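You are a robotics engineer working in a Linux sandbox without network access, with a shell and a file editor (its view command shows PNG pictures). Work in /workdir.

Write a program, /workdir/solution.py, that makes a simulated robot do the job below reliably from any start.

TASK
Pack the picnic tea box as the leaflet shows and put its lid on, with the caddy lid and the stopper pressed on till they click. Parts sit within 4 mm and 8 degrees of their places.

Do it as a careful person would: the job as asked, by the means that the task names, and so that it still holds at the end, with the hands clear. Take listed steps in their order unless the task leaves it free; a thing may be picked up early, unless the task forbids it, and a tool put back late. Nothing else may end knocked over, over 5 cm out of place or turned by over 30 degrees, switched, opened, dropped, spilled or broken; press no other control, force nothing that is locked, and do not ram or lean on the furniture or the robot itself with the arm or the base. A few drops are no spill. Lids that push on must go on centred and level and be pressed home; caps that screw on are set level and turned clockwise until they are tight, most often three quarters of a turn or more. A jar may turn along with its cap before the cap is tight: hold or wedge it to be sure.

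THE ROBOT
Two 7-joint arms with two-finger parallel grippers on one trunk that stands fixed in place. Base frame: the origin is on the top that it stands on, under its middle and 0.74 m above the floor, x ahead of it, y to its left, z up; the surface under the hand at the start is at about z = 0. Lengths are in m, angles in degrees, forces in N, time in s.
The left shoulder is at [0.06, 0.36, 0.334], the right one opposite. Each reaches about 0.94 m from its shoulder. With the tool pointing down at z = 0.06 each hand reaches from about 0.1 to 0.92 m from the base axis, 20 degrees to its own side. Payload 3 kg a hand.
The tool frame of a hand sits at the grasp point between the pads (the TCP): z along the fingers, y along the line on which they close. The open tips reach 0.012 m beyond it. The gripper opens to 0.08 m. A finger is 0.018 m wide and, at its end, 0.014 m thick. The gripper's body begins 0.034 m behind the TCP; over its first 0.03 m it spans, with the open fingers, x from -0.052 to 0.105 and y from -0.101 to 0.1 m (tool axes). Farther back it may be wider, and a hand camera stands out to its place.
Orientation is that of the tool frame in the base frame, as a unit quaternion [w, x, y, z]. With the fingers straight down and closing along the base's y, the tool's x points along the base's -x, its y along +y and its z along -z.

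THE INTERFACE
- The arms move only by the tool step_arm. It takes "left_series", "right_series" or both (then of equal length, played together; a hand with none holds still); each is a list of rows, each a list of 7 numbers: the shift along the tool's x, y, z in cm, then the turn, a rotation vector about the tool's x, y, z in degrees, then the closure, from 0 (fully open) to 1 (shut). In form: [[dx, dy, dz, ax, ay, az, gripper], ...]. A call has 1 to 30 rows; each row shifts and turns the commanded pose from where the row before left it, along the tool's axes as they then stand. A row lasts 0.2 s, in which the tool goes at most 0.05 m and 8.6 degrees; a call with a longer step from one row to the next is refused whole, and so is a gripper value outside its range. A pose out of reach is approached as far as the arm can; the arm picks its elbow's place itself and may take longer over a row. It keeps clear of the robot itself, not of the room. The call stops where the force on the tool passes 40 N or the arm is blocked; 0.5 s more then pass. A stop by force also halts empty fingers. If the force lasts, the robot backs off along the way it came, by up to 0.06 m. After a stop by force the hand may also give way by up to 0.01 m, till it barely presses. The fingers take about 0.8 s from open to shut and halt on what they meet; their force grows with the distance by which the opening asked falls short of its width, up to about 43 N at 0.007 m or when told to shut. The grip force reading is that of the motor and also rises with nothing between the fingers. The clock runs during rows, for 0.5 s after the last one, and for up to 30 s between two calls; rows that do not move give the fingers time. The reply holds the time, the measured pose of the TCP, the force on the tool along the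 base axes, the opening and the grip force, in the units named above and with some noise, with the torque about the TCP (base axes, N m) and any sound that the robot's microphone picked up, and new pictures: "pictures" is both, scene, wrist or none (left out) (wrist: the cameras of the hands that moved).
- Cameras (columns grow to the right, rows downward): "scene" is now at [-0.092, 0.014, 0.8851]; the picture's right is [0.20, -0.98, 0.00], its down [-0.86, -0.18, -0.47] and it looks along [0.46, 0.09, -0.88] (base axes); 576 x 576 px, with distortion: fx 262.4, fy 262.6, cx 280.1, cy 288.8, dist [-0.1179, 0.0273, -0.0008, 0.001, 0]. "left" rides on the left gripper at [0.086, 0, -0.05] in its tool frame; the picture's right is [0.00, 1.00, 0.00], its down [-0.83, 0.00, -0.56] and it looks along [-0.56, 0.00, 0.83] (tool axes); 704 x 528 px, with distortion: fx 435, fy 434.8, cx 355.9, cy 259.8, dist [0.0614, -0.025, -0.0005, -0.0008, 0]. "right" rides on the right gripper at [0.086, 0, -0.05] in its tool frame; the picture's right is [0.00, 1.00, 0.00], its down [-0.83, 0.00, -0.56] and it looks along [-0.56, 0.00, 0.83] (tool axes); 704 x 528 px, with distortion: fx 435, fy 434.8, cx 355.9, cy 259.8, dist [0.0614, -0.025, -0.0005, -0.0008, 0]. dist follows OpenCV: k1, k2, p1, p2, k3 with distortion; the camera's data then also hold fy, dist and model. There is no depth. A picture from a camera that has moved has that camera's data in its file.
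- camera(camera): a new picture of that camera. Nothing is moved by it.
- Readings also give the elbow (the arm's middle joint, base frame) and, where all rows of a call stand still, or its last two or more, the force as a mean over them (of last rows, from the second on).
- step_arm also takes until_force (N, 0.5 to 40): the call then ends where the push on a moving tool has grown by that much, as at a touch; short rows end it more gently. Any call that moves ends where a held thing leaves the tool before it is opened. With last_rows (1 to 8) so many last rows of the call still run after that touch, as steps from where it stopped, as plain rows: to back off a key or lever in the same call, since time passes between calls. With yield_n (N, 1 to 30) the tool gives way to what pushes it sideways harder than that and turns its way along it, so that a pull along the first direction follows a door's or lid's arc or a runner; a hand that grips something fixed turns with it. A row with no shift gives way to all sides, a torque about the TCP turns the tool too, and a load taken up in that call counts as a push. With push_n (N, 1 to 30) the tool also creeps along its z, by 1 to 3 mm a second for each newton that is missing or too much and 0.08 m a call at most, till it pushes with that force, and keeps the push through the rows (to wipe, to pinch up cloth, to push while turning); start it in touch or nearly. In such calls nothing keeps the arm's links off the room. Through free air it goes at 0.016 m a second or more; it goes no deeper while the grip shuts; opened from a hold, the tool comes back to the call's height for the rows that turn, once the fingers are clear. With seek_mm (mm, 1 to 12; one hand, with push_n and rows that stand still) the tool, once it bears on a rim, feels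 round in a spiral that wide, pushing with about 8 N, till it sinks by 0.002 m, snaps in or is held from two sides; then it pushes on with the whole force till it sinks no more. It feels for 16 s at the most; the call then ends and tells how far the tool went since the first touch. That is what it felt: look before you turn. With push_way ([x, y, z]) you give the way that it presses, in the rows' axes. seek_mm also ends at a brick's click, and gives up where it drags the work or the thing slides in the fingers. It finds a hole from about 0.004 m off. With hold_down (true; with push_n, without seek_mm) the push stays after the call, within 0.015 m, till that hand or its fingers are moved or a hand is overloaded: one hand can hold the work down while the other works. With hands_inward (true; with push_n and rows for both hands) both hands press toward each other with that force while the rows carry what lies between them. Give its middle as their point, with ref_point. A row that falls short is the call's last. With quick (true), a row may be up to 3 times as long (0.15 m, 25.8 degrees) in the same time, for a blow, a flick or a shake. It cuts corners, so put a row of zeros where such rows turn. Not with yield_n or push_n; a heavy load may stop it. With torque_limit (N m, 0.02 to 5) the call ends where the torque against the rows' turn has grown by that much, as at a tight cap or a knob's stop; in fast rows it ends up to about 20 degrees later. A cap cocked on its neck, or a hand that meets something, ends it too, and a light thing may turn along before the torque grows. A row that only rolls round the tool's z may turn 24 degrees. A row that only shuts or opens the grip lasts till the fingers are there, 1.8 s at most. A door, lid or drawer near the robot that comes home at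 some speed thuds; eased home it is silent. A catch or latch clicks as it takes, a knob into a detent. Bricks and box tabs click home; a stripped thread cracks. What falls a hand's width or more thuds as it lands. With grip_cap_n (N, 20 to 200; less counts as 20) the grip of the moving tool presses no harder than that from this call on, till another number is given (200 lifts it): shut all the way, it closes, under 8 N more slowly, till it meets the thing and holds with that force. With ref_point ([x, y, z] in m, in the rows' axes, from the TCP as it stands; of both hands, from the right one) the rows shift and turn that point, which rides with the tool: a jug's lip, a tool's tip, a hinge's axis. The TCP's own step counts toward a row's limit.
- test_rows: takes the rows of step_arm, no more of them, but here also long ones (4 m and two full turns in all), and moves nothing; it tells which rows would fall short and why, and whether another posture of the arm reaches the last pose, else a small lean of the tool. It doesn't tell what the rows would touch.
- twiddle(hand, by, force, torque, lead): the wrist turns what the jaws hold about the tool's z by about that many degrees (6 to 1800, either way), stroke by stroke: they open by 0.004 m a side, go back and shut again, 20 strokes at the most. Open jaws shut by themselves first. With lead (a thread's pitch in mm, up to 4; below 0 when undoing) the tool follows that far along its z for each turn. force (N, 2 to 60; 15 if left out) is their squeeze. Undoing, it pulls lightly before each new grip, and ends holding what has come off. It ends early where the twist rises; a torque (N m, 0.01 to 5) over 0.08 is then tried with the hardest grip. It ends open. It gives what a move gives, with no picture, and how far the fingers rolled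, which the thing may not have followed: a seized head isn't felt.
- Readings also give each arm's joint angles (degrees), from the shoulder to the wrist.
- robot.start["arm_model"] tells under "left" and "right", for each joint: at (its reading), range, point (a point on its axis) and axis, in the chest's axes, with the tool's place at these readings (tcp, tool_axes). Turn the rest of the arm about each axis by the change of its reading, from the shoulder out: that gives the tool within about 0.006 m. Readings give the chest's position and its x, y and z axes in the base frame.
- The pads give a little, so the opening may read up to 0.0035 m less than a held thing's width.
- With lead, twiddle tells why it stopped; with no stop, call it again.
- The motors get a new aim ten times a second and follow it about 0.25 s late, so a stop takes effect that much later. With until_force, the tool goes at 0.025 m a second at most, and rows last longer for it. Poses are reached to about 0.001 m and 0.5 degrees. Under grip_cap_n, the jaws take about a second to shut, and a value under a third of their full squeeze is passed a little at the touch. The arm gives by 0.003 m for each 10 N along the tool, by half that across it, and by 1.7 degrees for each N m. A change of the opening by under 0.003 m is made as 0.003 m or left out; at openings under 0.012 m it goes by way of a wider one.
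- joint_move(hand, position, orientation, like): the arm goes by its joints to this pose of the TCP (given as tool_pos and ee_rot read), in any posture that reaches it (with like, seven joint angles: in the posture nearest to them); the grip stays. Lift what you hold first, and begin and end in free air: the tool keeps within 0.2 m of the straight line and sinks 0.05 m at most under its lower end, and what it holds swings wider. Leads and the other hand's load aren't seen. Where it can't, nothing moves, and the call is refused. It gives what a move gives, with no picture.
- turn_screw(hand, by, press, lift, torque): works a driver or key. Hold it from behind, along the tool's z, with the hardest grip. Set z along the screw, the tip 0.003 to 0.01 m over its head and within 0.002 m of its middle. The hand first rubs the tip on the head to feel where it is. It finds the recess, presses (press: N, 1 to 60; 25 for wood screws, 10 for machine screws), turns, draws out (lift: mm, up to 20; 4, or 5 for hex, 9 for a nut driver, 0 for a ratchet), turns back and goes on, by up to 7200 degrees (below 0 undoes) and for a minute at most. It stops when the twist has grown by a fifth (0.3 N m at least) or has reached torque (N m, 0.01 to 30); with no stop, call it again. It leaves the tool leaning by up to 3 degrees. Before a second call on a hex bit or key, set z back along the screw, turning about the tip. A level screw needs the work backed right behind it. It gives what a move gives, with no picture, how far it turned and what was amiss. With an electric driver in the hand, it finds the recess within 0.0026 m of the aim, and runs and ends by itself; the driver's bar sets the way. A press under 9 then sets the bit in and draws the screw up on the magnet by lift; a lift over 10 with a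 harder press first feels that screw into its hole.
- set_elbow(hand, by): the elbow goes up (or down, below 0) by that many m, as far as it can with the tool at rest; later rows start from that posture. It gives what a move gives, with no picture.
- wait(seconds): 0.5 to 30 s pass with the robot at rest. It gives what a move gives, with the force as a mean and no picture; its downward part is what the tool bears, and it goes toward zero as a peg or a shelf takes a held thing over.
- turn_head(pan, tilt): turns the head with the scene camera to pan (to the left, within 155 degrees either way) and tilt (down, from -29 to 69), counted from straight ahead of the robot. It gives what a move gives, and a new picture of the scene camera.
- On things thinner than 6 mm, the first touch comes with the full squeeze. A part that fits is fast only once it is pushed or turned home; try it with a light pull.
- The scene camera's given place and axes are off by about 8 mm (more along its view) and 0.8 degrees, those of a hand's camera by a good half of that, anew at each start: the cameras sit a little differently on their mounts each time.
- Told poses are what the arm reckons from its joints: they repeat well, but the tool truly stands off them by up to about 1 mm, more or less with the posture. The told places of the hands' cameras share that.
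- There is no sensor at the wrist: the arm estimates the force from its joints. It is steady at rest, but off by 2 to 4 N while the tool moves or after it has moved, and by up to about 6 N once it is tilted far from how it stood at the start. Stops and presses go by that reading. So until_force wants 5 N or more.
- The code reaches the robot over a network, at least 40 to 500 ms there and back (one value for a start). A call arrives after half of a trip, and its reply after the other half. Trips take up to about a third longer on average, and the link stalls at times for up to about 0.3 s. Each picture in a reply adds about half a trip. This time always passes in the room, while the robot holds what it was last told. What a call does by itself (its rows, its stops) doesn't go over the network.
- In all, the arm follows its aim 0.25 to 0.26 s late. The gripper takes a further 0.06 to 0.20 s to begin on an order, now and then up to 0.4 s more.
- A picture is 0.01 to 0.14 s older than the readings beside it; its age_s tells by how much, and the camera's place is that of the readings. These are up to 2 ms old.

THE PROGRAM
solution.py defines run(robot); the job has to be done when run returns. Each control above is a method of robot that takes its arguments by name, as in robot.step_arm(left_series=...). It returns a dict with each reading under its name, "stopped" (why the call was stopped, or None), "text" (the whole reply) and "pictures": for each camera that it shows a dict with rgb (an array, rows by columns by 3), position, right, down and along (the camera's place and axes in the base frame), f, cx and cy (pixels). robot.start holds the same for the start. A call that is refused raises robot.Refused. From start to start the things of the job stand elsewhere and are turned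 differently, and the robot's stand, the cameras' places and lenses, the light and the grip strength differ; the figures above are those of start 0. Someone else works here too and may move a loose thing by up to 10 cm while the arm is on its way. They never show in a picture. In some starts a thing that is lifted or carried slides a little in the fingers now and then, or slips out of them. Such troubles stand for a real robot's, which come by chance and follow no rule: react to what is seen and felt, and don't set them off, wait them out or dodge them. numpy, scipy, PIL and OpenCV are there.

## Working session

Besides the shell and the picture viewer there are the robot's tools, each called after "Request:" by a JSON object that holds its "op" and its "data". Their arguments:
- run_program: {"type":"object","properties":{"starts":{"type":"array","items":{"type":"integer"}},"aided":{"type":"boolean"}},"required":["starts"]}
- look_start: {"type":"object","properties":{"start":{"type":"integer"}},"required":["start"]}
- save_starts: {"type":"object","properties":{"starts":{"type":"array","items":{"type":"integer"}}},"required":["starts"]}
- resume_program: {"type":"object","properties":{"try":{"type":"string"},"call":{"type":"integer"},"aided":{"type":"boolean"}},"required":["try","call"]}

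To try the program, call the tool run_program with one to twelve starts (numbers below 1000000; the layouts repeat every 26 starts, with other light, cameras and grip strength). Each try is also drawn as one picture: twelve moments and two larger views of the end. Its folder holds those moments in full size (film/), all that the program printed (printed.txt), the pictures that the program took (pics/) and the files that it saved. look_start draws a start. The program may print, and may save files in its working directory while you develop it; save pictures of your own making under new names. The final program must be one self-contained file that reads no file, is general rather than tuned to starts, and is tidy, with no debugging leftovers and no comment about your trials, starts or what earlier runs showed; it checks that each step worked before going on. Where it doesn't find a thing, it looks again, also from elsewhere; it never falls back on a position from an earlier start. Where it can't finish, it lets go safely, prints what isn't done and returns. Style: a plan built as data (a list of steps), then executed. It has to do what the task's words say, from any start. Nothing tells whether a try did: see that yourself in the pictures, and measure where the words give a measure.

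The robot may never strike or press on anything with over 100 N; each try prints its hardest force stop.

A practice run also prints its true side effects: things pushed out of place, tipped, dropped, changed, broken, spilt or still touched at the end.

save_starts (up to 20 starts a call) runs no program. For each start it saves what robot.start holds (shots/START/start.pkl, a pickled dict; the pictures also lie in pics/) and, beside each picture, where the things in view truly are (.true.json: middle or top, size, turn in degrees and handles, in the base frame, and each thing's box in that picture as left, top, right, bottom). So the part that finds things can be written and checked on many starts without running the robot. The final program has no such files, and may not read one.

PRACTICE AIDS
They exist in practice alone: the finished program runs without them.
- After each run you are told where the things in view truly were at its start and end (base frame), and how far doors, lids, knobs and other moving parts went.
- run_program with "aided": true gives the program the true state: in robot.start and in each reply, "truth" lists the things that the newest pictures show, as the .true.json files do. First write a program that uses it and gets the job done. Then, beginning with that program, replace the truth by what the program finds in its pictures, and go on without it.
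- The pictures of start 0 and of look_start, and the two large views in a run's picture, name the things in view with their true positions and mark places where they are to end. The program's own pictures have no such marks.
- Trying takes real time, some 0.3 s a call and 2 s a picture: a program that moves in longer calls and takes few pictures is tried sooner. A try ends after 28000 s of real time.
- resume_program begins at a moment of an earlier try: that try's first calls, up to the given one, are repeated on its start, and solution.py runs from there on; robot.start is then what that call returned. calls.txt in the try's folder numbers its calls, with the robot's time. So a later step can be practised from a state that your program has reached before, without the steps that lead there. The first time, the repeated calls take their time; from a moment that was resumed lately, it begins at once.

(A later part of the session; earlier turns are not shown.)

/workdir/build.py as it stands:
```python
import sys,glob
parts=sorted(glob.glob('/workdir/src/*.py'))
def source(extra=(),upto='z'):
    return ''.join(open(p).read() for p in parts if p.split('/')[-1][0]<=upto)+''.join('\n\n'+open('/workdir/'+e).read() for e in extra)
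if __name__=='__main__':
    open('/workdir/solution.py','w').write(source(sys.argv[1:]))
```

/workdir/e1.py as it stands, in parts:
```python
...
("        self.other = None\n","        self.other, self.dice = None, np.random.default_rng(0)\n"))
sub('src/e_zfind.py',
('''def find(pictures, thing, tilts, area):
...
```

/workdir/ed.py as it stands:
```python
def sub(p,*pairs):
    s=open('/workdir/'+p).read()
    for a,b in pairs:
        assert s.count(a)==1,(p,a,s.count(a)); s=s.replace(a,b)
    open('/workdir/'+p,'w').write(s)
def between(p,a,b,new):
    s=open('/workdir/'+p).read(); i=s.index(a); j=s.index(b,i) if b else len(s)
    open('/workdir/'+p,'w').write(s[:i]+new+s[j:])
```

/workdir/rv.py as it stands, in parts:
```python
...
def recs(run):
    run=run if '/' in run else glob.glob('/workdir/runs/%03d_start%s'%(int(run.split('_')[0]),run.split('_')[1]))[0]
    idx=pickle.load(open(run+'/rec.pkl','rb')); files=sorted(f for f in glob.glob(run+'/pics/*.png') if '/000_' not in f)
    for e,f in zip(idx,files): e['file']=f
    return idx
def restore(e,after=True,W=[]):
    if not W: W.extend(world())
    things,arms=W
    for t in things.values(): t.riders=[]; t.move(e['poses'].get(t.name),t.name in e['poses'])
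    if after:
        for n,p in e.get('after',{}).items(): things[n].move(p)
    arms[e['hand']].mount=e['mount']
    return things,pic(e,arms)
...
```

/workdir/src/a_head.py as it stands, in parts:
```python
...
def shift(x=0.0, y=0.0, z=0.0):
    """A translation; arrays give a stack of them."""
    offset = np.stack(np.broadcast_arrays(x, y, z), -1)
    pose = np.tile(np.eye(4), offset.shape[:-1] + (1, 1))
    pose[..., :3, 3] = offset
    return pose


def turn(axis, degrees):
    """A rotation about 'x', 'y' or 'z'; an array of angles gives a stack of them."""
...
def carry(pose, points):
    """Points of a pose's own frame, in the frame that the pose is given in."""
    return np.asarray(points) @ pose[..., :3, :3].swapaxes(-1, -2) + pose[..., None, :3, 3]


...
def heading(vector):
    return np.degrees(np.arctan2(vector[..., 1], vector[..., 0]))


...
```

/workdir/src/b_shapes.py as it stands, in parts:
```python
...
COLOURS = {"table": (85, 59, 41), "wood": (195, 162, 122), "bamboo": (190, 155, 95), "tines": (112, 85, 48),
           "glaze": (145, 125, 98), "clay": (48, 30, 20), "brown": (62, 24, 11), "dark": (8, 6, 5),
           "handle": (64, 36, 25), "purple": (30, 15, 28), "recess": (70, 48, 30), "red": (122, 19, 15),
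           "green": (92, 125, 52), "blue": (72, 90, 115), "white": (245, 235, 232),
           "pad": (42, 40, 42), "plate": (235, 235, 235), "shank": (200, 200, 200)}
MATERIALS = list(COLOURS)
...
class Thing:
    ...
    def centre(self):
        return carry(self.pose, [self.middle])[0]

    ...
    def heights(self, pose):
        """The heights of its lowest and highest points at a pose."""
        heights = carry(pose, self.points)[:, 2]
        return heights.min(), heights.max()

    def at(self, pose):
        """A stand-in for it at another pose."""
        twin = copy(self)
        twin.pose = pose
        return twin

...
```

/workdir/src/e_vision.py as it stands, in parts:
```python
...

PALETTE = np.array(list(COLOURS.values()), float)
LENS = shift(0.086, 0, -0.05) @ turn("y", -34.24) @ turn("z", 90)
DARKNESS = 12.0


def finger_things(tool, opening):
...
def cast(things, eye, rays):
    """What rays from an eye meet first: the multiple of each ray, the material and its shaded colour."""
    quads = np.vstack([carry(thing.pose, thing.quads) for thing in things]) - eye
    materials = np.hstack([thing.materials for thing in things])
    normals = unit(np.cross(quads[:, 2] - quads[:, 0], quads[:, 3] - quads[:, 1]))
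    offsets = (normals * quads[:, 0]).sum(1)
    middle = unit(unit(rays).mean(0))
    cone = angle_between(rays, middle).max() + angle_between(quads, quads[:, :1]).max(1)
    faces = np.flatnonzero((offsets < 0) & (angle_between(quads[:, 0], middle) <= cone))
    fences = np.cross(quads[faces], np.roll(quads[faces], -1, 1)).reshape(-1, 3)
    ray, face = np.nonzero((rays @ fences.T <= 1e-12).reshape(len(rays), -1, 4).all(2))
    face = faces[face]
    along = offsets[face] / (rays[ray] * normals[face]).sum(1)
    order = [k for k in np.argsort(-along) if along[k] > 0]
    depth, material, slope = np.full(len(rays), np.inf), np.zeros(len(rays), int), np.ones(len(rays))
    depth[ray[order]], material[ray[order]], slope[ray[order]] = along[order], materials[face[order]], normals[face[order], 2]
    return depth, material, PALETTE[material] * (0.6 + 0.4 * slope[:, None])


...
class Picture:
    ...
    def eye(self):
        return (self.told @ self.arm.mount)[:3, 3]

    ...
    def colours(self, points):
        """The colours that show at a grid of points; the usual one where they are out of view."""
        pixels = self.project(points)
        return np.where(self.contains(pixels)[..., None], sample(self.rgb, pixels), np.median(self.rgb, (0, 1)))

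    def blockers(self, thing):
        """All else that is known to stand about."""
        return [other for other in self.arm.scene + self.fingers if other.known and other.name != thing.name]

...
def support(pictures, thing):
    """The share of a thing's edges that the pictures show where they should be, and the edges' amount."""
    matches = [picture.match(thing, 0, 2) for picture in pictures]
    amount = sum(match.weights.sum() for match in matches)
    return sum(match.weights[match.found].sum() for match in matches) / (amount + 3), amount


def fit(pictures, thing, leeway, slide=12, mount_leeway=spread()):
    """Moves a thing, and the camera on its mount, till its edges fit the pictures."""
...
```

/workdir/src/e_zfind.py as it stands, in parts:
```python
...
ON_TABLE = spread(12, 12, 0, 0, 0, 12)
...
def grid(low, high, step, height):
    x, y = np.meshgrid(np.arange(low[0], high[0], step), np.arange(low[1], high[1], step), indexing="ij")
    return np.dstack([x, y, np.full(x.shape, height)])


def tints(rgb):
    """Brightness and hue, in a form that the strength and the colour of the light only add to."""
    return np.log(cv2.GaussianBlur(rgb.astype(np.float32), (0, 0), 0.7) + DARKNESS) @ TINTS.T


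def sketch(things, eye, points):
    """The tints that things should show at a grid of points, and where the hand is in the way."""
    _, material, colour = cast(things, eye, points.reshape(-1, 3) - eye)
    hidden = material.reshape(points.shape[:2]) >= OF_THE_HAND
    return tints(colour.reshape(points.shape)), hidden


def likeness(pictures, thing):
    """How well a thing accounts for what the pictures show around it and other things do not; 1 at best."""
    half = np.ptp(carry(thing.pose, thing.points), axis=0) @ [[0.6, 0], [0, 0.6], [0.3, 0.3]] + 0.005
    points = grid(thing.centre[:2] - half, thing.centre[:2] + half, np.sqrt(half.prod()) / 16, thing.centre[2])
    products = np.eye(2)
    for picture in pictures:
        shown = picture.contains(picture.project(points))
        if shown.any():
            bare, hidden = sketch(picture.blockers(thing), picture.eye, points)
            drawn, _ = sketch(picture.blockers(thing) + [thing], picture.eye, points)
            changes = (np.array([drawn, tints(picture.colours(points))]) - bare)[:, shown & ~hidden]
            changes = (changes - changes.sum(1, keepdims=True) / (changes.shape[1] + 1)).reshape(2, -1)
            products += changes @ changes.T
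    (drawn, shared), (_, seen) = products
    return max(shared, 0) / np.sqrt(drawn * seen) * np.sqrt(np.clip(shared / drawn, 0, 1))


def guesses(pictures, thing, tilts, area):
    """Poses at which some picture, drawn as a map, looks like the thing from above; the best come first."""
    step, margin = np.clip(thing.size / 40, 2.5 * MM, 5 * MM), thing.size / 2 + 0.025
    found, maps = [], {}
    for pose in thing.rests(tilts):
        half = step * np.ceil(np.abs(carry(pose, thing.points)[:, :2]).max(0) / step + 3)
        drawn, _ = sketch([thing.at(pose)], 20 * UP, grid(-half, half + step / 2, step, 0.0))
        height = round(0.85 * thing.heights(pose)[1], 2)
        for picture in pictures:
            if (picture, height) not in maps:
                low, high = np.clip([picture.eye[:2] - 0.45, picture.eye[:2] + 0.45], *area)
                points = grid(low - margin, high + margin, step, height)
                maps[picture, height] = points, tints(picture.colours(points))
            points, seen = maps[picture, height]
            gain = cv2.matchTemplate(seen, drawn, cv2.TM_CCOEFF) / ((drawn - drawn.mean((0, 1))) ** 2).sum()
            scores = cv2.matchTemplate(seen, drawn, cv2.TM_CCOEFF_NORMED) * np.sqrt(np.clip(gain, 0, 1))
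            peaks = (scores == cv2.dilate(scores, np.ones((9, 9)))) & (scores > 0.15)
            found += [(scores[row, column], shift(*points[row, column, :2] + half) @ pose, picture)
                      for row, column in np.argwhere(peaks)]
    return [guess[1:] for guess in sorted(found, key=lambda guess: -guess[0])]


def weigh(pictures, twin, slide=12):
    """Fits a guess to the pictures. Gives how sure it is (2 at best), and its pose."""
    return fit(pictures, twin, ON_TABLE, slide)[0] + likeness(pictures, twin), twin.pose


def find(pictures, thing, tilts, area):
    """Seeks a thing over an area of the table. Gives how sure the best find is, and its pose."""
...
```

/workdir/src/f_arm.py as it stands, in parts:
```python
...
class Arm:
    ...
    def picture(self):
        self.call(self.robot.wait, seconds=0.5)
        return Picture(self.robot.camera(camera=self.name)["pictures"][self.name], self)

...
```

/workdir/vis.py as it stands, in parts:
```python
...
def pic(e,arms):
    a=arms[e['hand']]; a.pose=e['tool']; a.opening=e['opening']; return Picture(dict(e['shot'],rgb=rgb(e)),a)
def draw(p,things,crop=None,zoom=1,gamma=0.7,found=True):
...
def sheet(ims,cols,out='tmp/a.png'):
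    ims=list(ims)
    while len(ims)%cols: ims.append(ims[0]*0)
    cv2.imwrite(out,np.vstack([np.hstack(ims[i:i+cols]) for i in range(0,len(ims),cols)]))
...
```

```bash
cd /workdir && cat > t_tube2.py <<'E'
from rv import *
import sys
def setup(top,side):
    global SH
    PALETTE[MATERIALS.index('brown')]=top; SHADE[MATERIALS.index('brown')]=side
R={e['n']:e for e in recs('20_38')}
true=None
for top,side in eval(sys.argv[1]):
    setup(top,side); line=str((top,side))
    for n in (67,70,74,77,121,125,169,173,217,221,265,269,313,317):
        e=R[n]; things,p=restore(e,False); t=things['tube']
        area=np.array([[0.45,-0.56],[0.66,-0.36]])
        s,pose=find([p],t,t.tilts,area)
        c=carry(pose,[t.middle])[0]
        line+=' %.2f/%.0f/%.0f'%(s,np.linalg.norm(c[:2]-[0.558,-0.466])*1000,heading(pose[:3,2])) if abs(pose[2,2])<.5 else ' %.2f/up'%s
    print(line,flush=True)
E
python - <<'E'
from ed import *
sub('src/e_vision.py',('''PALETTE = np.array(list(COLOURS.values()), float)
''','''PALETTE = np.array(list(COLOURS.values()), float)
SHADE = np.array([0.35 if name == "brown" else 0.6 for name in MATERIALS])  # the share of it that upright faces show
'''),('PALETTE[material] * (0.6 + 0.4 * slope[:, None])','PALETTE[material] * (1 + (1 - SHADE[material]) * (slope - 1))[:, None]'))
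E
OMP_NUM_THREADS=1 python t_tube2.py '[((62,24,11),0.6),((106,50,24),0.35),((110,48,20),0.35),((120,55,24),0.3)]'
```

```text
((62, 24, 11), 0.6) 0.63/29/-52 1.19/25/88 1.31/23/-94 0.60/22/-64 1.32/21/-93 0.67/27/-59 1.35/21/86 0.70/26/-60 1.27/23/-93 0.70/27/-59 1.36/20/-95 0.70/27/-58 1.27/22/-93 0.70/27/-58
((106, 50, 24), 0.35) 0.67/19/-32 1.07/1/87 0.98/8/-118 0.47/18/-31 1.04/10/-58 0.62/16/52 0.94/9/65 0.59/16/-31 0.99/11/61 0.53/18/-25 0.98/9/65 0.51/14/-33 0.93/up 0.54/16/-28
((110, 48, 20), 0.35) 0.47/8/-66 1.05/2/-92 0.93/8/-117 0.37/19/-24 1.03/21/88 0.54/18/-27 1.02/20/87 0.49/9/-64 0.86/up 0.46/18/-25 0.99/20/85 0.48/12/-64 0.93/up 0.46/13/60
((120, 55, 24), 0.3) 0.53/15/-37 1.01/2/87 0.88/8/-117 0.68/3/-91 0.94/3/89 0.62/2/88 0.86/up 0.67/2/-88 0.91/2/-92 0.67/3/-90 0.93/up 0.64/2/-89 0.94/3/-92 0.50/10/66
```

```bash
cd /workdir && cat > t_tube3.py <<'E'
from rv import *
R={e['n']:e for e in recs('20_38')}
ims=[]
for n in (67,74,77):
    e=R[n]; things,p=restore(e,False); t=things['tube']
    pose=shift(0.558,-0.466,0.0202)@turn('z',88)@turn('y',90)@shift(z=-0.029); tw=t.at(pose)
    pts=grid((0.50,-0.53),(0.62,-0.40),0.0005,0.02); T=tints(p.colours(pts)); T-=np.median(T,(0,1))
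    drawn,_=sketch([tw],p.eye,pts); drawn-=np.median(drawn,(0,1))
    for A in (T,drawn):
        for k in range(3): ims.append(cv2.cvtColor(np.clip(128+A[...,k]*(120 if k==0 else 300),0,255).astype(np.uint8),cv2.COLOR_GRAY2BGR))
    print(n,T[80:170:8,128].round(2).tolist())
sheet(ims,6)
E
OMP_NUM_THREADS=1 python t_tube3.py
```

```text
67 [[-0.1899999976158142, 0.20000000298023224, 0.23999999463558197], [0.09000000357627869, 0.14000000059604645, 0.18000000715255737], [0.20000000298023224, 0.09000000357627869, 0.10999999940395355], [0.33000001311302185, 0.029999999329447746, -0.019999999552965164], [0.2199999988079071, 0.07000000029802322, 0.07999999821186066], [0.10000000149011612, 0.14000000059604645, 0.14000000059604645], [0.029999999329447746, 0.15000000596046448, 0.17000000178813934], [-0.07999999821186066, 0.18000000715255737, 0.20999999344348907], [-0.15000000596046448, 0.1599999964237213, 0.23000000417232513], [-0.41999998688697815, 0.2199999988079071, 0.3100000023841858], [-0.8399999737739563, 0.20000000298023224, 0.1899999976158142], [-1.0499999523162842, 0.10999999940395355, -0.019999999552965164]]
74 [[0.03999999910593033, 0.15000000596046448, 0.20999999344348907], [0.14000000059604645, 0.14000000059604645, 0.14000000059604645], [0.3400000035762787, 0.019999999552965164, -0.009999999776482582], [0.12999999523162842, 0.10999999940395355, 0.09000000357627869], [-0.019999999552965164, 0.17000000178813934, 0.1899999976158142], [-0.12999999523162842, 0.18000000715255737, 0.2199999988079071], [-0.25, 0.20999999344348907, 0.27000001072883606], [-0.5099999904632568, 0.25, 0.3499999940395355], [-0.9900000095367432, 0.4000000059604645, 0.3199999928474426], [-1.2100000381469727, 0.4099999964237213, -0.0], [-1.5199999809265137, 0.07000000029802322, -0.14000000059604645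], [-1.5700000524520874, 0.009999999776482582, -0.23000000417232513]]
77 [[-0.14000000059604645, 0.1899999976158142, 0.25999999046325684], [0.12999999523162842, 0.14000000059604645, 0.18000000715255737], [0.25, 0.07000000029802322, 0.03999999910593033], [0.49000000953674316, -0.05999999865889549, -0.09000000357627869], [0.20000000298023224, 0.10000000149011612, 0.07999999821186066], [0.03999999910593033, 0.15000000596046448, 0.17000000178813934], [-0.009999999776482582, 0.15000000596046448, 0.1899999976158142], [-0.07000000029802322, 0.1599999964237213, 0.23999999463558197], [-0.17000000178813934, 0.18000000715255737, 0.2199999988079071], [-0.550000011920929, 0.23999999463558197, 0.38999998569488525], [-1.190000057220459, 0.25, 0.019999999552965164], [-1.0399999618530273, 0.05999999865889549, 0.019999999552965164]]
```

View /workdir/tmp/a.png

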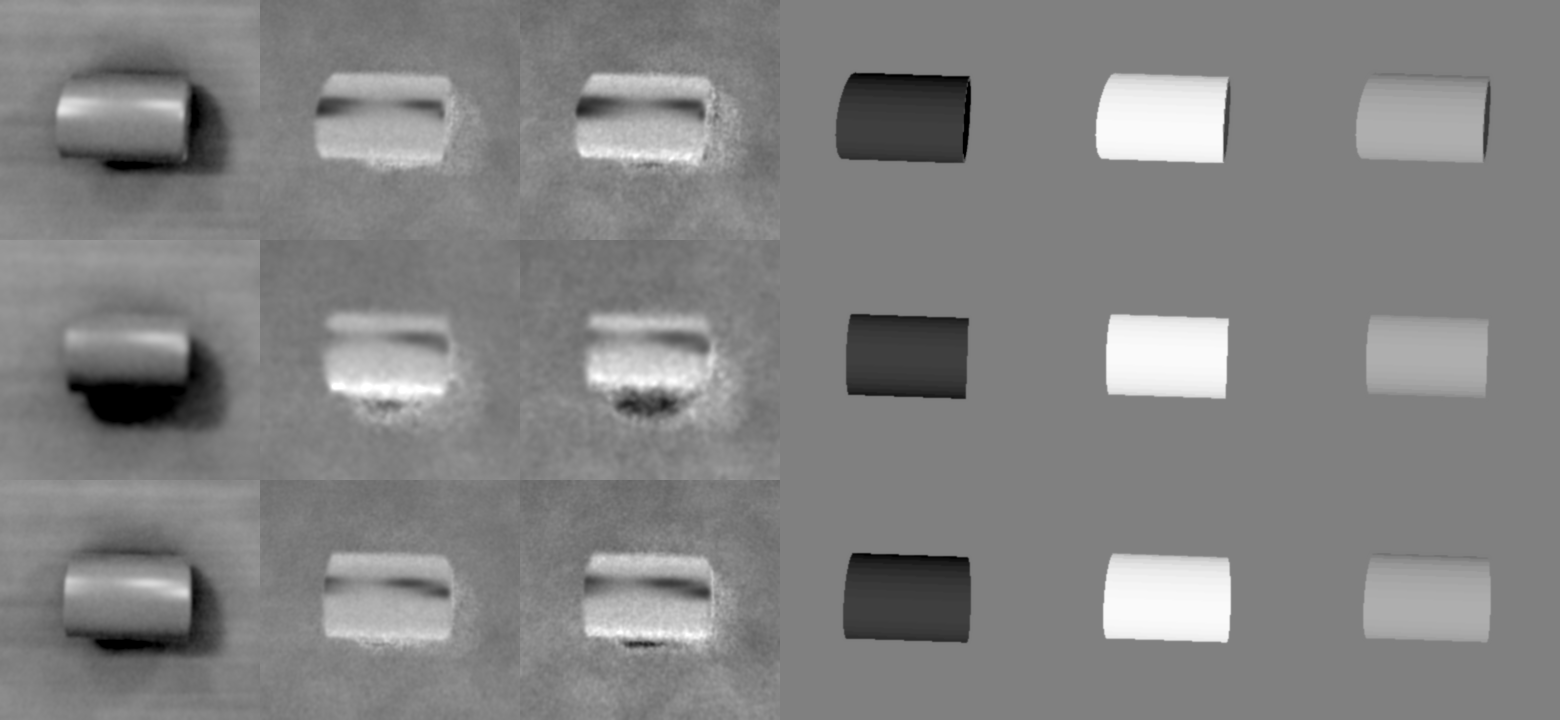

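```bash
cd /workdir && cp bak/v19/e_vision.py src/ && python - <<'E'
from ed import *
sub('src/b_shapes.py',('"brown": (62, 24, 11), "dark"','"brown": (108, 57, 27), "dark"'))
sub('src/e_vision.py',('''    return depth, material, PALETTE[material] * (0.6 + 0.4 * slope[:, None])
''','''    shade = np.where(material == MATERIALS.index("brown"), np.clip(0.33 + KK * slope, 0.33, 1), 0.6 + 0.4 * slope)
    return depth, material, PALETTE[material] * shade[:, None]
'''),('DARKNESS = 12.0\n','DARKNESS = 12.0\nKK = 4\n'))
sub('src/e_zfind.py',('''def likeness(pictures, thing):''','''def emphasis(drawn):
    """Weights for the tints. Brightness, which shadows change too, counts only as far as it does in a drawing."""
    brightness, *hues = drawn.reshape(-1, 3).var(0) + 1e-9
    return np.float32([min(np.sqrt(brightness / sum(hues)), 1), 1, 1])


def likeness(pictures, thing):'''),
('''            changes = (changes - changes.sum(1, keepdims=True) / (changes.shape[1] + 1)).reshape(2, -1)
''','''            changes *= emphasis(changes[0])
            changes = (changes - changes.sum(1, keepdims=True) / (changes.shape[1] + 1)).reshape(2, -1)
'''),
('''        if shown.any():
            bare, hidden = sketch(picture.blockers(thing), picture.eye, points)
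''','''        if shown.any():
            bare, hidden = sketch(picture.blockers(thing), picture.eye, points)
            if not (shown & ~hidden).any():
                continue
'''),
('''        height = round(0.85 * thing.heights(pose)[1], 2)
''','''        height, weights = round(0.85 * thing.heights(pose)[1], 2), emphasis(drawn)
        drawn *= weights
'''),
('''            points, seen = maps[picture, height]
''','''            points, seen = maps[picture, height]
            seen = seen * weights
'''))
E
cat > t_tube2.py <<'E'
from rv import *
import sys,vis
R={e['n']:e for e in recs('20_38')}
for top,k in eval(sys.argv[1]):
    PALETTE[MATERIALS.index('brown')]=top; vis.KK=k; line=str((top,k))
    for n in (67,70,74,77,121,125,169,173,217,221,265,269,313,317):
        e=R[n]; things,p=restore(e,False); t=things['tube']
        area=np.array([[0.45,-0.56],[0.66,-0.36]])
        s,pose=find([p],t,t.tilts,area)
        c=carry(pose,[t.middle])[0]
        line+=' %.2f/%.0f/%.0f'%(s,np.linalg.norm(c[:2]-[0.558,-0.466])*1000,heading(pose[:3,2])) if abs(pose[2,2])<.5 else ' %.2f/up'%s
    print(line,flush=True)
E
OMP_NUM_THREADS=1 python t_tube2.py '[((108,57,27),2),((108,57,27),4),((108,57,27),20),((108,55,25),20)]'
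```

```text
((108, 57, 27), 2) 0.90/2/-88 1.17/2/87 1.26/0/88 1.02/3/89 1.24/2/-92 0.83/2/89 1.23/2/89 0.84/2/-90 1.25/1/88 0.93/3/-90 1.26/2/-92 0.90/2/-89 1.24/2/88 0.84/3/-90
((108, 57, 27), 4) 0.88/2/-88 1.18/2/-92 1.29/0/-91 1.07/3/88 1.25/2/-92 0.83/2/-91 1.25/2/89 0.80/2/-90 1.26/1/88 0.91/3/-90 1.28/2/88 0.88/2/-89 1.25/2/88 0.85/2/-90
((108, 57, 27), 20) 0.88/2/-88 1.18/2/-92 1.29/0/-91 1.07/3/88 1.25/2/-92 0.83/2/-91 1.25/2/89 0.80/2/-90 1.26/1/88 0.91/3/-90 1.28/2/88 0.88/2/-89 1.25/2/88 0.85/2/-90
((108, 55, 25), 20) 0.90/2/-88 1.15/2/87 1.25/0/-91 0.95/3/-92 1.22/2/88 0.82/2/89 1.20/2/89 0.79/2/-90 1.23/1/88 0.89/3/-90 1.25/2/89 0.89/2/-89 1.22/2/88 0.83/2/-90
```

```bash
cd /workdir && cat > t_tube.py <<'E'
from rv import *
R={e['n']:e for e in recs('20_38')}
ims=[]
for n in (67,70,74,77,121,125,173,317):
    e=R[n]; things,p=restore(e,False); t=things['tube']
    area=np.array([[0.5,-0.52],[0.62,-0.4]])
    s,pose=find([p],t,t.tilts,area); tw=t.at(pose)
    print(n,'%.2f'%s,support([p],tw),likeness([p],tw),carry(pose,[t.middle])*1000,heading(pose[:3,2]))
    ims.append(draw(p,[tw],crop=400))
sheet(ims,4)
E
OMP_NUM_THREADS=1 python t_tube.py
```

```text
67 0.88 (np.float64(0.595471065993896), np.float64(72.66980780243786)) 0.284908449233822 [[ 556.15 -464.51   20.2 ]] -88.17729116472123
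70 1.18 (np.float64(0.6408762992880096), np.float64(48.606303510622965)) 0.5355142840784307 [[ 556.03 -465.66   20.2 ]] -91.81066750186154
74 1.28 (np.float64(0.7627679745491728), np.float64(23.686723744664484)) 0.52222992446325 [[ 557.84 -465.63   20.2 ]] 88.5884332850037
77 1.07 (np.float64(0.6881315796422836), np.float64(38.62483269147759)) 0.38149294378155824 [[ 555.75 -464.64   20.2 ]] 88.42702633175774
121 1.25 (np.float64(0.7350309572928393), np.float64(23.686723744664484)) 0.519601863653333 [[ 557.61 -463.57   20.2 ]] -91.69553645530439
125 0.83 (np.float64(0.5167958340879873), np.float64(61.88215899489688)) 0.3160113126060629 [[ 555.82 -464.87   20.2 ]] -90.77738251927843
173 0.80 (np.float64(0.4969971963419125), np.float64(63.54170251992012)) 0.3078961742215796 [[ 556.22 -464.92   20.2 ]] -89.93439021165506
317 0.85 (np.float64(0.5407774039159998), np.float64(65.6610359279226)) 0.31014979121881603 [[ 555.81 -464.8    20.2 ]] -90.17991379752539
```

View /workdir/tmp/a.png

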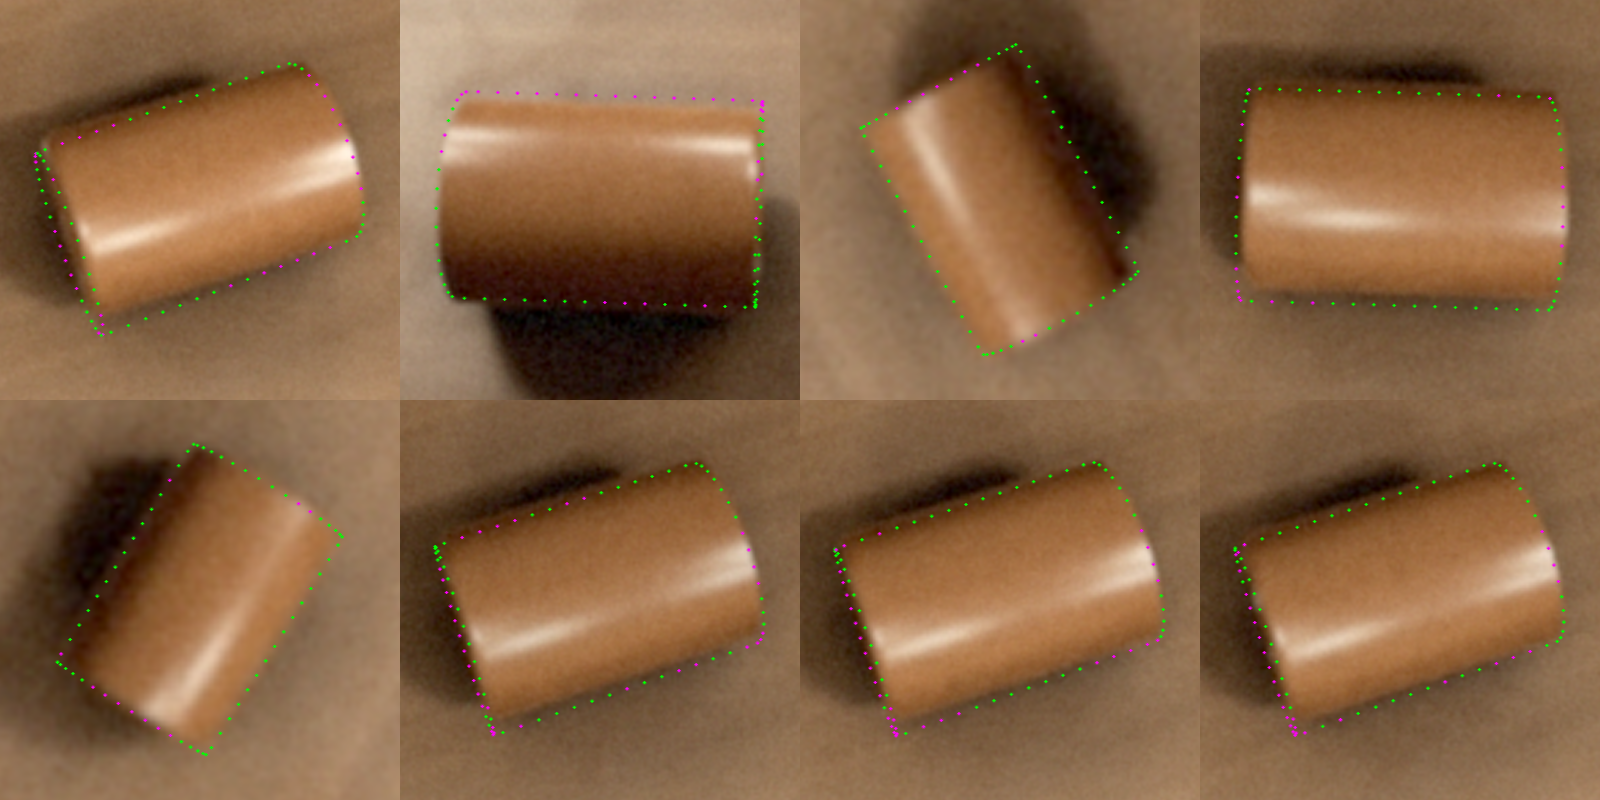

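```bash
cd /workdir && cat > t_tube3.py <<'E'
from rv import *
R={e['n']:e for e in recs('20_38')}
ims=[]
for n in (67,70,74,77,125):
  for yaw in (88,-92):
    e=R[n]; things,p=restore(e,False); t=things['tube']
    pose=shift(0.557,-0.4655,0.0202)@turn('z',yaw)@turn('y',90)@shift(z=-0.029); thing=t.at(pose)
    half = np.ptp(carry(thing.pose, thing.points), axis=0) @ [[0.6, 0], [0, 0.6], [0.3, 0.3]] + 0.005
    pts = grid(thing.centre[:2] - half, thing.centre[:2] + half, np.sqrt(half.prod()) / 16, thing.centre[2])
    T=tints(p.colours(pts)); T-=T.mean((0,1))
    drawn,_=sketch([thing],p.eye,pts); drawn-=drawn.mean((0,1))
    print(n,yaw,'w',emphasis(drawn),'rms drawn',drawn.std((0,1)),'seen',T.std((0,1)),'corr',(drawn*T).mean((0,1))/drawn.std((0,1))/T.std((0,1)),likeness([p],thing), np.degrees(np.arctan2((p.eye-thing.centre)[1],p.eye[2])))
E
OMP_NUM_THREADS=1 python t_tube3.py
```

```text
67 88 w [0.34 1.   1.  ] rms drawn [0.05 0.1  0.12] seen [0.28 0.07 0.09] corr [0.08 0.61 0.54] 0.2771096953469848 11.181932648365938
67 -92 w [0.33 1.   1.  ] rms drawn [0.05 0.1  0.12] seen [0.28 0.07 0.09] corr [0.07 0.62 0.54] 0.28430267777139406 11.265433836677218
70 88 w [0.27 1.   1.  ] rms drawn [0.04 0.1  0.12] seen [0.59 0.15 0.14] corr [0.35 0.75 0.72] 0.549879199758315 6.706322779965443
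70 -92 w [0.27 1.   1.  ] rms drawn [0.04 0.1  0.12] seen [0.59 0.15 0.14] corr [0.35 0.75 0.71] 0.5464676820325802 6.791921949141231
74 88 w [0.1 1.  1. ] rms drawn [0.01 0.1  0.11] seen [0.41 0.1  0.1 ] corr [-0.01  0.72  0.7 ] 0.5183277440600073 2.7398564165559596
74 -92 w [0.1 1.  1. ] rms drawn [0.01 0.1  0.11] seen [0.41 0.1  0.1 ] corr [-0.01  0.72  0.69] 0.5165863128693373 2.781160201476853
77 88 w [0.1 1.  1. ] rms drawn [0.02 0.1  0.12] seen [0.26 0.07 0.09] corr [-0.28  0.7   0.62] 0.41749494314553737 2.2870214517078122
77 -92 w [0.1 1.  1. ] rms drawn [0.02 0.1  0.12] seen [0.26 0.07 0.09] corr [-0.29  0.69  0.62] 0.4148252006942342 2.373552637241831
125 88 w [0.12 1.   1.  ] rms drawn [0.02 0.1  0.12] seen [0.29 0.08 0.09] corr [-0.22  0.65  0.61] 0.39312936074526866 8.472846522861861
125 -92 w [0.17 1.   1.  ] rms drawn [0.03 0.1  0.12] seen [0.29 0.08 0.09] corr [-0.13  0.65  0.6 ] 0.375507461870867 8.55760385343468
```

```bash
cd /workdir && export OMP_NUM_THREADS=1 && (python t_find.py 0 2 > tmp/f_new0.txt & python t_find.py 1 2 > tmp/f_new1.txt; wait); sort -n tmp/f_new0.txt tmp/f_new1.txt | cut -c1-260; grep -h "accept" runs/01[579]_start*/log.txt | awk '{n=$2; s=$3; if($3!~/^[0-9]/){n=$2 $3; s=$4}; if(!(n in m)||s<m[n])m[n]=s; c[n]++; t[n]+=s; if(s<1.2)l[n]++} END{for(n in m)print n,c[n],m[n],t[n]/c[n],l[n]}'
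```

```text
Still running in the background as job /tmp/bash_jobs.1000/d130ed855ffc (pid 10496).
```

```bash
cd /workdir && sort -n tmp/f_new0.txt tmp/f_new1.txt | cut -c1-260
```

```text
 0 L1.35 B1.61/ 5/0 L1.71 lid1.74/1 tra1.66/0 bow1.47/1 sco1.76/1 sta1.78/-1 cad1.61/1 cad1.83/0 fla1.60/1 whi1.44/1 tub1.40/1 sto1.49/2 FALSE scoop c1.13[ 634 -145] 164
 1 L1.78 B1.64/ 5/0 L1.69 lid1.62/5 tra1.40/4 bow1.44/0 sco1.65/1 sta1.79/-1 cad1.78/2 cad1.70/1 fla1.63/1 whi1.18/0 tub1.38/2 sto1.49/1 FALSE tube0.80[461 -19] scoop c1.08[ 345 -777] 168
 2 L1.52 B1.65/ 2/0 L1.72 lid1.88/0 tra1.71/1 bow1.50/0 sco1.35/1 sta1.77/-1 cad1.79/0 cad1.72/1 fla1.72/1 whi1.15/0 tub1.57/1 sto1.79/1 FALSE scoop c1.06[623 325] 166
 3 L1.15 B1.50/ 7/0 L1.52 lid1.82/1 tra1.62/1 bow1.40/1 sco1.72/1 sta1.82/-1 cad1.83/2 cad1.41/1 fla1.61/1 whi1.46/1 tub1.52/1 sto1.77/1 FALSE whisk0.86[ 377 -442] scoop c1.07[ 347 -777] 172
 4 L1.37 B1.67/ 3/0 L1.74 lid1.80/1 tra1.71/1 bow1.35/1 sco1.71/1 sta1.76/-1 cad1.82/1 cad1.79/1 fla1.60/1 whi1.34/2 tub1.67/1 sto1.76/1 FALSE 176
 5 L1.26 B1.59/ 4/0 L1.71 lid1.55/1 tra1.60/1 bow1.37/1 sco1.67/1 sta1.79/-1 cad1.83/1 cad1.68/1 fla1.81/0 whi1.41/1 tub1.26/1 sto1.61/1 FALSE stopper1.19[ 679 -506] scoop c0.83[650 -99] 166
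 6 L1.19 B1.59/ 6/0 L1.87 lid1.81/1 tra1.56/0 bow1.44/0 sco1.82/1 sta1.75/-1 cad1.62/1 cad1.56/0 fla1.80/1 whi1.37/1 tub1.36/0 sto1.70/1 FALSE stopper1.28[647 716] scoop c0.82[668 252] 153
 7 L1.49 B1.70/10/0 L1.87 lid1.58/0 tra1.69/1 bow1.54/1 sco1.23/1 sta1.78/-1 cad1.82/0 cad1.67/1 fla1.85/0 whi1.44/1 tub1.58/1 sto1.53/1 FALSE stopper1.23[665 -52] scoop c0.97[318 166] 155
 8 L1.43 B1.57/ 6/0 L1.51 lid1.68/5 tra1.62/5 bow1.43/2 sco1.79/5 sta1.59/-1 cad1.54/1 cad1.64/2 fla1.45/1 whi1.20/4 tub1.37/5 sto1.36/1 FALSE stopper1.17[684 694] scoop c1.20[669 708] 129
 9 L1.38 B1.56/ 4/0 L1.75 lid1.65/1 tra1.58/2 bow1.46/1 sco1.68/2 sta1.81/-1 cad1.73/2 cad1.73/1 fla1.81/1 whi1.47/1 tub1.15/2 sto1.73/2 FALSE scoop c0.94[ 351 -770] 141
10 L1.45 B1.64/ 3/0 L1.72 lid1.58/1 tra1.68/1 bow1.54/1 sco1.52/2 sta1.76/-1 cad1.76/2 cad1.61/2 fla1.60/2 whi1.41/1 tub1.62/0 sto1.62/2 FALSE stopper1.02[674  17] scoop c1.07[624  10] 142
11 L1.21 B1.50/ 4/0 L1.72 lid1.71/1 tra1.72/1 bow1.39/2 sco1.58/1 sta1.80/-1 cad1.76/2 cad1.75/2 fla1.72/2 whi1.20/2 tub1.31/1 sto1.55/1 FALSE scoop c1.02[ 352 -774] 147
12 L1.28 B1.71/ 8/0 L1.84 lid1.66/0 tra1.39/0 bow1.39/1 sco1.61/1 sta1.78/-1 cad1.88/1 cad1.70/1 fla1.72/1 whi1.43/1 tub0.99/1 sto1.78/1 FALSE stopper1.46[683 159] 147
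13 L1.51 B1.69/ 3/0 L1.88 lid1.64/1 tra1.65/1 bow1.50/1 sco1.69/0 sta1.78/-1 cad1.79/1 cad1.72/1 fla1.60/0 whi1.39/1 tub1.58/1 sto1.72/1 FALSE scoop c0.86[636 -42] 147
```

```bash
cd /workdir && ls -t tmp/*.txt | head -20; sleep 500; sort -n tmp/f_new0.txt tmp/f_new1.txt | cut -c1-260 | tail -10
```

```text
tmp/f_new1.txt
tmp/f_new0.txt
tmp/o2.txt
tmp/o1.txt
tmp/stress1.txt
tmp/pb.txt
tmp/pa.txt
tmp/w.txt
tmp/fb.txt
tmp/fa.txt
tmp/log.txt
12 L1.28 B1.71/ 8/0 L1.84 lid1.66/0 tra1.39/0 bow1.39/1 sco1.61/1 sta1.78/-1 cad1.88/1 cad1.70/1 fla1.72/1 whi1.43/1 tub0.99/1 sto1.78/1 FALSE stopper1.46[683 159] 147
13 L1.51 B1.69/ 3/0 L1.88 lid1.64/1 tra1.65/1 bow1.50/1 sco1.69/0 sta1.78/-1 cad1.79/1 cad1.72/1 fla1.60/0 whi1.39/1 tub1.58/1 sto1.72/1 FALSE scoop c0.86[636 -42] 147
14 L1.37 B1.66/ 3/0 L1.73 lid1.60/1 tra1.66/1 bow1.55/0 sco1.57/2 sta1.78/-1 cad1.74/1 cad1.61/0 fla1.51/1 whi1.48/0 tub1.71/1 sto1.57/1 FALSE flask0.80[620 -65] stopper0.99[676 -66] scoop c0.84[668 -45] 137
15 L1.37 B1.64/ 5/0 L1.69 lid1.69/1 tra1.64/1 bow1.41/0 sco1.70/1 sta1.80/-1 cad1.77/1 cad1.74/1 fla1.84/1 whi1.41/1 tub1.74/1 sto1.70/1 FALSE stopper0.92[ 606 -362] scoop c1.10[ 347 -774] 132
16 L1.51 B1.51/ 7/0 L1.56 lid1.76/4 tra1.61/4 bow1.33/0 sco1.56/2 sta1.52/-1 cad1.58/1 cad1.56/2 fla1.55/1 whi1.20/1 tub1.16/0 sto1.54/1 FALSE stopper1.02[527 715] 125
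17 L1.43 B1.57/ 7/0 L1.88 lid1.73/0 tra1.50/1 bow1.44/0 sco1.71/1 sta1.78/-1 cad1.66/1 cad1.53/1 fla1.57/1 whi1.35/1 tub1.06/1 sto1.77/1 FALSE scoop c0.90[ 629 -120] 135
18 L1.64 B1.51/ 3/0 L1.70 lid1.77/1 tra1.60/1 bow1.34/1 sco1.66/1 sta1.70/-1 cad1.70/1 cad1.65/1 fla1.80/2 whi1.40/1 tub1.58/1 sto1.74/2 FALSE stopper0.93[ 577 -179] scoop c1.04[ 628 -180] 124
19 L1.38 B1.72/ 1/0 L1.78 lid1.84/1 tra1.66/1 bow1.52/0 sco1.58/1 sta1.77/-1 cad1.75/0 cad1.65/1 fla1.37/2 whi1.40/1 tub1.54/1 sto1.67/1 FALSE stopper1.11[ 646 -358] scoop c1.17[ 685 -353] 126
20 L1.44 B1.54/ 9/0 L1.86 lid1.66/0 tra1.49/0 bow1.29/1 sco1.74/1 sta1.76/-1 cad1.69/1 cad1.57/1 fla1.76/0 whi1.42/0 tub1.42/1 sto1.69/1 FALSE scoop c0.97[ 326 -751] 126
21 L1.45 B1.58/ 3/0 L1.74 lid1.62/0 tra1.70/0 bow1.55/0 sco1.70/1 sta1.78/-1 cad1.56/0 cad1.67/1 fla1.56/1 whi1.47/0 tub1.61/1 sto1.62/1 FALSE tube0.85[ 305 -251] scoop c1.02[ 636 -446] 119
```

```bash
cd /workdir && head -c 1500 tmp/fa.txt; echo; cat /tmp/bash_jobs.1000/d130ed855ffc/stdout | tail -16; grep -n "src" build.py
```

```text
 0 L1.35 B1.61/ 5/0 L1.71 lid1.74/1 tra1.66/0 bow1.47/1 sco1.76/1 sta1.78/-1 cad1.58/1 cad1.76/0 fla1.43/1 whi1.44/1 tub1.38/1 sto1.49/2 FALSE tube1.00[597 296] scoop c1.13[ 634 -145] 390
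 2 L1.52 B1.65/ 2/0 L1.72 lid1.88/0 tra1.71/1 bow1.50/0 sco1.35/1 sta1.77/-1 cad1.75/0 cad1.63/1 fla1.57/1 whi1.15/0 tub1.58/1 sto1.79/1 FALSE scoop c1.06[623 325] 744
 4 L1.37 B1.67/ 3/0 L1.74 lid1.80/1 tra1.71/1 bow1.35/1 sco1.71/1 sta1.76/-1 cad1.79/1 cad1.70/1 fla1.44/1 whi1.34/2 tub1.67/1 sto1.76/1 FALSE 275
 6 L1.19 B1.59/ 6/0 L1.87 lid1.81/1 tra1.56/0 bow1.44/0 sco1.82/1 sta1.75/-1 cad1.56/1 cad1.44/0 fla1.66/1 whi1.37/1 tub1.36/1 sto1.70/1 FALSE tube0.83[ 352 -362] stopper1.28[647 716] scoop c0.81[360 112] 357
 8 L1.43 B1.57/ 6/0 L1.51 lid1.68/5 tra1.62/5 bow1.43/2 sco1.79/5 sta1.59/-1 cad1.50/1 cad1.57/2 fla1.29/0 whi1.20/4 tub1.35/5 sto1.36/1 FALSE stopper1.17[684 694] scoop c1.20[669 708] 270
10 L1.45 B1.64/ 3/0 L1.72 lid1.58/1 tra1.68/1 bow1.54/1 sco1.52/2 sta1.76/-1 cad1.72/2 cad1.55/2 fla1.44/2 whi1.41/1 tub1.61/0 sto1.62/2 FALSE tube0.83[546  99] stopper0.99[674  17] scoop c1.06[624  10] 241
12 L1.28 B1.71/ 8/0 L1.84 lid1.66/0 tra1.39/0 bow1.39/1 sco1.61/1 sta1.78/-1 cad1.85/1 cad1.61/1 fla1.56/1 whi1.43/1 tub0.97/1 sto1.78/1 FALSE stopper1.41[683 159] 172
14 L1.37 B1.66/ 3/0 L1.73 lid1.60/1 tra1.66/1 bow1.55/0 sco1.56/2 sta1.78/-1 cad1.69/1 cad1.52/0 fla1.36/1 whi1.48/0 tub1.72/1 sto1.57/1 FALSE stopper0.98[676 -66] 171
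16 L1.51 B1.51/ 7/0 L1.56 lid1.76/4 tra1.61/4 bow1.33/0 
2:parts=sorted(glob.glob('/workdir/src/*.py'))
```

```bash
cd /workdir && cat > t_tube4.py <<'E'
from rv import *
import vis
# upright tube in the dev records of later runs: pictures in which it was refitted, and the surveys
data=[]
for d in sorted(glob.glob('runs/01[79]_start*')):
    R=recs('./'+d)
    sv=[e for e in R[:4]]
    close=[e for e in R if e['step']=='tube' and not e['load'] and 'tube' in e['poses'] and e['poses']['tube'][2,3]<0.002][:2]
    late=[e for e in R if e['step']=='bowl'][0]
    data.append((d,sv,close,late))
for top,side,k in eval(sys.argv[1]):
    PALETTE[MATERIALS.index('brown')]=top; vis.KK=k; vis.SS=side; A=[];B=[];C=[]
    for d,sv,close,late in data:
        things,p=restore(late,False); arms=restore.__defaults__[1][1]
        R=recs('./'+d)
        for h in arms: arms[h].mount=[e for e in R if e['hand']==h][-1]['mount']
        ps=[pic(e,arms) for e in sv]; t=things['tube']
        A.append(weigh(ps,t.at(t.pose),6)[0])
        for e,L in zip(close,(B,C)):
            things,p=restore(e,False); tw=t.at(t.pose); s=fit([p],tw,ON_TABLE)[0]; L.append((s,s+likeness([p],tw)))
    f=lambda x:np.sort(x)[[0,1,2,len(x)//2]].round(2)
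    print(top,side,k,'survey',f(A),'high',f(np.array(B)[:,0]),f(np.array(B)[:,1]),'low',f(np.array(C)[:,0]),f(np.array(C)[:,1]),flush=True)
E
python - <<'E'
from ed import *
sub('src/e_vision.py',('np.clip(0.33 + KK * slope, 0.33, 1)','np.clip(SS + KK * slope, SS, 1)'),('KK = 4\n','KK = 4; SS = 0.33\n'))
E
export OMP_NUM_THREADS=1; python t_tube4.py '[((108,57,27),0.33,4),((108,57,27),0.45,4),((108,57,27),0.6,4)]' & python t_tube4.py '[((108,50,24),0.33,4),((108,50,24),0.45,4),((108,50,24),0.6,4)]'; wait
```

```text
(108, 57, 27) 0.33 4 survey [1.   1.12 1.29 1.5 ] high [0.54 0.6  0.6  0.72] [1.   1.16 1.18 1.49] low [0.   0.   0.45 0.75] [0.   0.   1.17 1.53]
(108, 50, 24) 0.33 4 survey [0.98 1.11 1.29 1.5 ] high [0.53 0.59 0.6  0.72] [0.99 1.16 1.18 1.46] low [0.   0.   0.43 0.76] [0.   0.   1.16 1.53]
(108, 50, 24) 0.45 4 survey [1.1  1.19 1.36 1.53] high [0.6  0.64 0.66 0.76] [1.04 1.24 1.26 1.57] low [0.   0.   0.48 0.8 ] [0.   0.   1.22 1.59]
(108, 57, 27) 0.45 4 survey [1.13 1.2  1.35 1.53] high [0.61 0.66 0.67 0.76] [1.05 1.26 1.27 1.56] low [0.   0.   0.49 0.8 ] [0.   0.   1.24 1.59]
(108, 50, 24) 0.6 4 survey [1.19 1.22 1.43 1.54] high [0.68 0.75 0.76 0.85] [1.14 1.35 1.37 1.65] low [0.   0.   0.61 0.82] [0.   0.   1.33 1.59]
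(108, 57, 27) 0.6 4 survey [1.21 1.23 1.43 1.54] high [0.69 0.78 0.78 0.86] [1.16 1.37 1.38 1.65] low [0.   0.   0.69 0.84] [0.   0.   1.36 1.59]
```

```bash
cd /workdir && export OMP_NUM_THREADS=1; sed -i 's/for top,k in eval/for top,side,k in eval/; s/vis.KK=k; line=str((top,k))/vis.KK=k; vis.SS=side; line=str((top,side,k))/' t_tube2.py; P='[((108,57,27),0.6,0.4),((115,62,30),0.6,0.4),((108,57,27),0.6,4),((108,57,27),0.75,4),((104,58,29),0.7,4)]'; python t_tube4.py "$P" > tmp/o1.txt & python t_tube2.py "$P"; wait; cat tmp/o1.txt
```

```text
((108, 57, 27), 0.6, 0.4) 0.62/8/-66 1.15/2/-92 1.05/2/-90 0.99/2/88 1.14/3/-91 0.91/2/-91 1.15/3/-92 0.99/2/-89 1.18/1/-92 0.88/2/-90 1.16/1/-91 0.95/2/-90 1.19/3/-92 0.78/2/89
((115, 62, 30), 0.6, 0.4) 0.70/7/-66 1.31/1/-92 1.16/2/90 1.08/2/-92 1.20/3/-91 1.06/2/-91 1.25/3/88 1.05/2/-90 1.25/1/-92 0.93/2/-90 1.23/2/-91 1.02/2/-90 1.26/2/88 1.03/2/-90
((108, 57, 27), 0.6, 4) 0.98/2/-89 1.33/1/-92 1.29/0/-91 1.06/2/-92 1.25/2/-92 1.00/2/-91 1.25/2/89 1.02/2/-89 1.26/1/88 0.97/2/-90 1.28/2/88 1.06/2/-89 1.25/2/88 1.01/2/-90
((108, 57, 27), 0.75, 4) 0.97/2/-89 1.41/1/88 1.29/0/-91 1.04/2/-91 1.25/2/-92 1.10/2/-91 1.25/2/89 1.05/1/-91 1.26/1/88 1.01/2/-91 1.28/2/88 1.06/2/-91 1.25/2/88 1.05/2/-90
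((104, 58, 29), 0.7, 4) 1.01/2/-89 1.35/1/-92 1.30/0/-91 1.11/2/-92 1.27/2/-92 1.12/2/-91 1.30/2/89 1.09/2/-90 1.28/1/-92 0.99/2/-90 1.30/2/-92 1.08/1/-91 1.30/3/88 1.05/2/-90
(108, 57, 27) 0.6 0.4 survey [1.21 1.23 1.43 1.54] high [0.69 0.78 0.78 0.86] [1.16 1.37 1.38 1.65] low [0.   0.   0.69 0.84] [0.   0.   1.36 1.59]
(115, 62, 30) 0.6 0.4 survey [1.23 1.24 1.43 1.55] high [0.73 0.8  0.8  0.87] [1.19 1.4  1.4  1.66] low [0.   0.   0.72 0.87] [0.   0.   1.37 1.6 ]
(108, 57, 27) 0.6 4 survey [1.21 1.23 1.43 1.54] high [0.69 0.78 0.78 0.86] [1.16 1.37 1.38 1.65] low [0.   0.   0.69 0.84] [0.   0.   1.36 1.59]
(108, 57, 27) 0.75 4 survey [1.25 1.33 1.41 1.53] high [0.77 0.83 0.86 0.9 ] [1.23 1.43 1.45 1.68] low [0.   0.   0.74 0.87] [0.   0.   1.38 1.59]
(104, 58, 29) 0.7 4 survey [1.25 1.28 1.43 1.54] high [0.76 0.81 0.83 0.87] [1.21 1.41 1.43 1.69] low [0.   0.01 0.74 0.87] [0.   0.01 1.39 1.6 ]
```

```bash
cd /workdir && export OMP_NUM_THREADS=1; P='[((122,68,34),0.6,0.4),((130,73,37),0.6,0.4),((120,69,36),0.6,0.4),((125,67,32),0.6,0.4)]'; python t_tube4.py "$P" > tmp/o1.txt & python t_tube2.py "$P"; wait; cat tmp/o1.txt
```

```text
((122, 68, 34), 0.6, 0.4) 1.03/2/-89 1.27/1/88 1.26/0/89 1.08/2/-92 1.25/2/88 1.12/2/-91 1.31/2/89 1.07/1/-90 1.31/1/88 1.04/2/-91 1.27/2/-92 1.06/1/-91 1.27/3/88 1.06/2/-90
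((130, 73, 37), 0.6, 0.4) 1.02/1/-89 1.28/1/88 1.25/0/89 1.06/2/-92 1.23/2/88 1.07/2/-91 1.22/2/-92 1.06/1/-91 1.23/1/88 1.14/2/88 1.23/2/-92 1.05/1/-92 1.21/3/-92 1.06/2/-90
((120, 69, 36), 0.6, 0.4) 1.04/2/-88 1.27/2/88 1.02/1/89 0.98/3/89 0.92/4/-92 1.04/2/-90 1.00/4/-91 1.08/1/-89 1.03/2/86 1.03/3/-89 0.95/3/-94 1.05/2/-88 0.96/3/-91 1.04/2/-89
((125, 67, 32), 0.6, 0.4) 1.01/2/-89 1.28/1/-92 1.23/0/89 1.08/2/-92 1.25/2/-91 1.11/2/-91 1.27/2/89 1.08/1/-91 1.30/1/-92 1.02/2/-91 1.26/1/88 1.03/1/-91 1.26/3/88 1.05/2/-90
(122, 68, 34) 0.6 0.4 survey [1.26 1.26 1.43 1.53] high [0.76 0.81 0.83 0.87] [1.22 1.41 1.43 1.69] low [0.   0.01 0.74 0.87] [0.   0.01 1.39 1.61]
(130, 73, 37) 0.6 0.4 survey [1.26 1.32 1.4  1.52] high [0.78 0.84 0.86 0.9 ] [1.24 1.44 1.45 1.69] low [0.   0.01 0.74 0.87] [0.   0.01 1.41 1.6 ]
(120, 69, 36) 0.6 0.4 survey [1.26 1.26 1.42 1.54] high [0.76 0.81 0.83 0.88] [1.21 1.41 1.42 1.69] low [0.   0.   0.74 0.87] [0.   0.   1.39 1.6 ]
(125, 67, 32) 0.6 0.4 survey [1.25 1.27 1.43 1.53] high [0.75 0.82 0.82 0.89] [1.22 1.42 1.44 1.68] low [0.   0.   0.74 0.86] [0.   0.   1.39 1.6 ]
```

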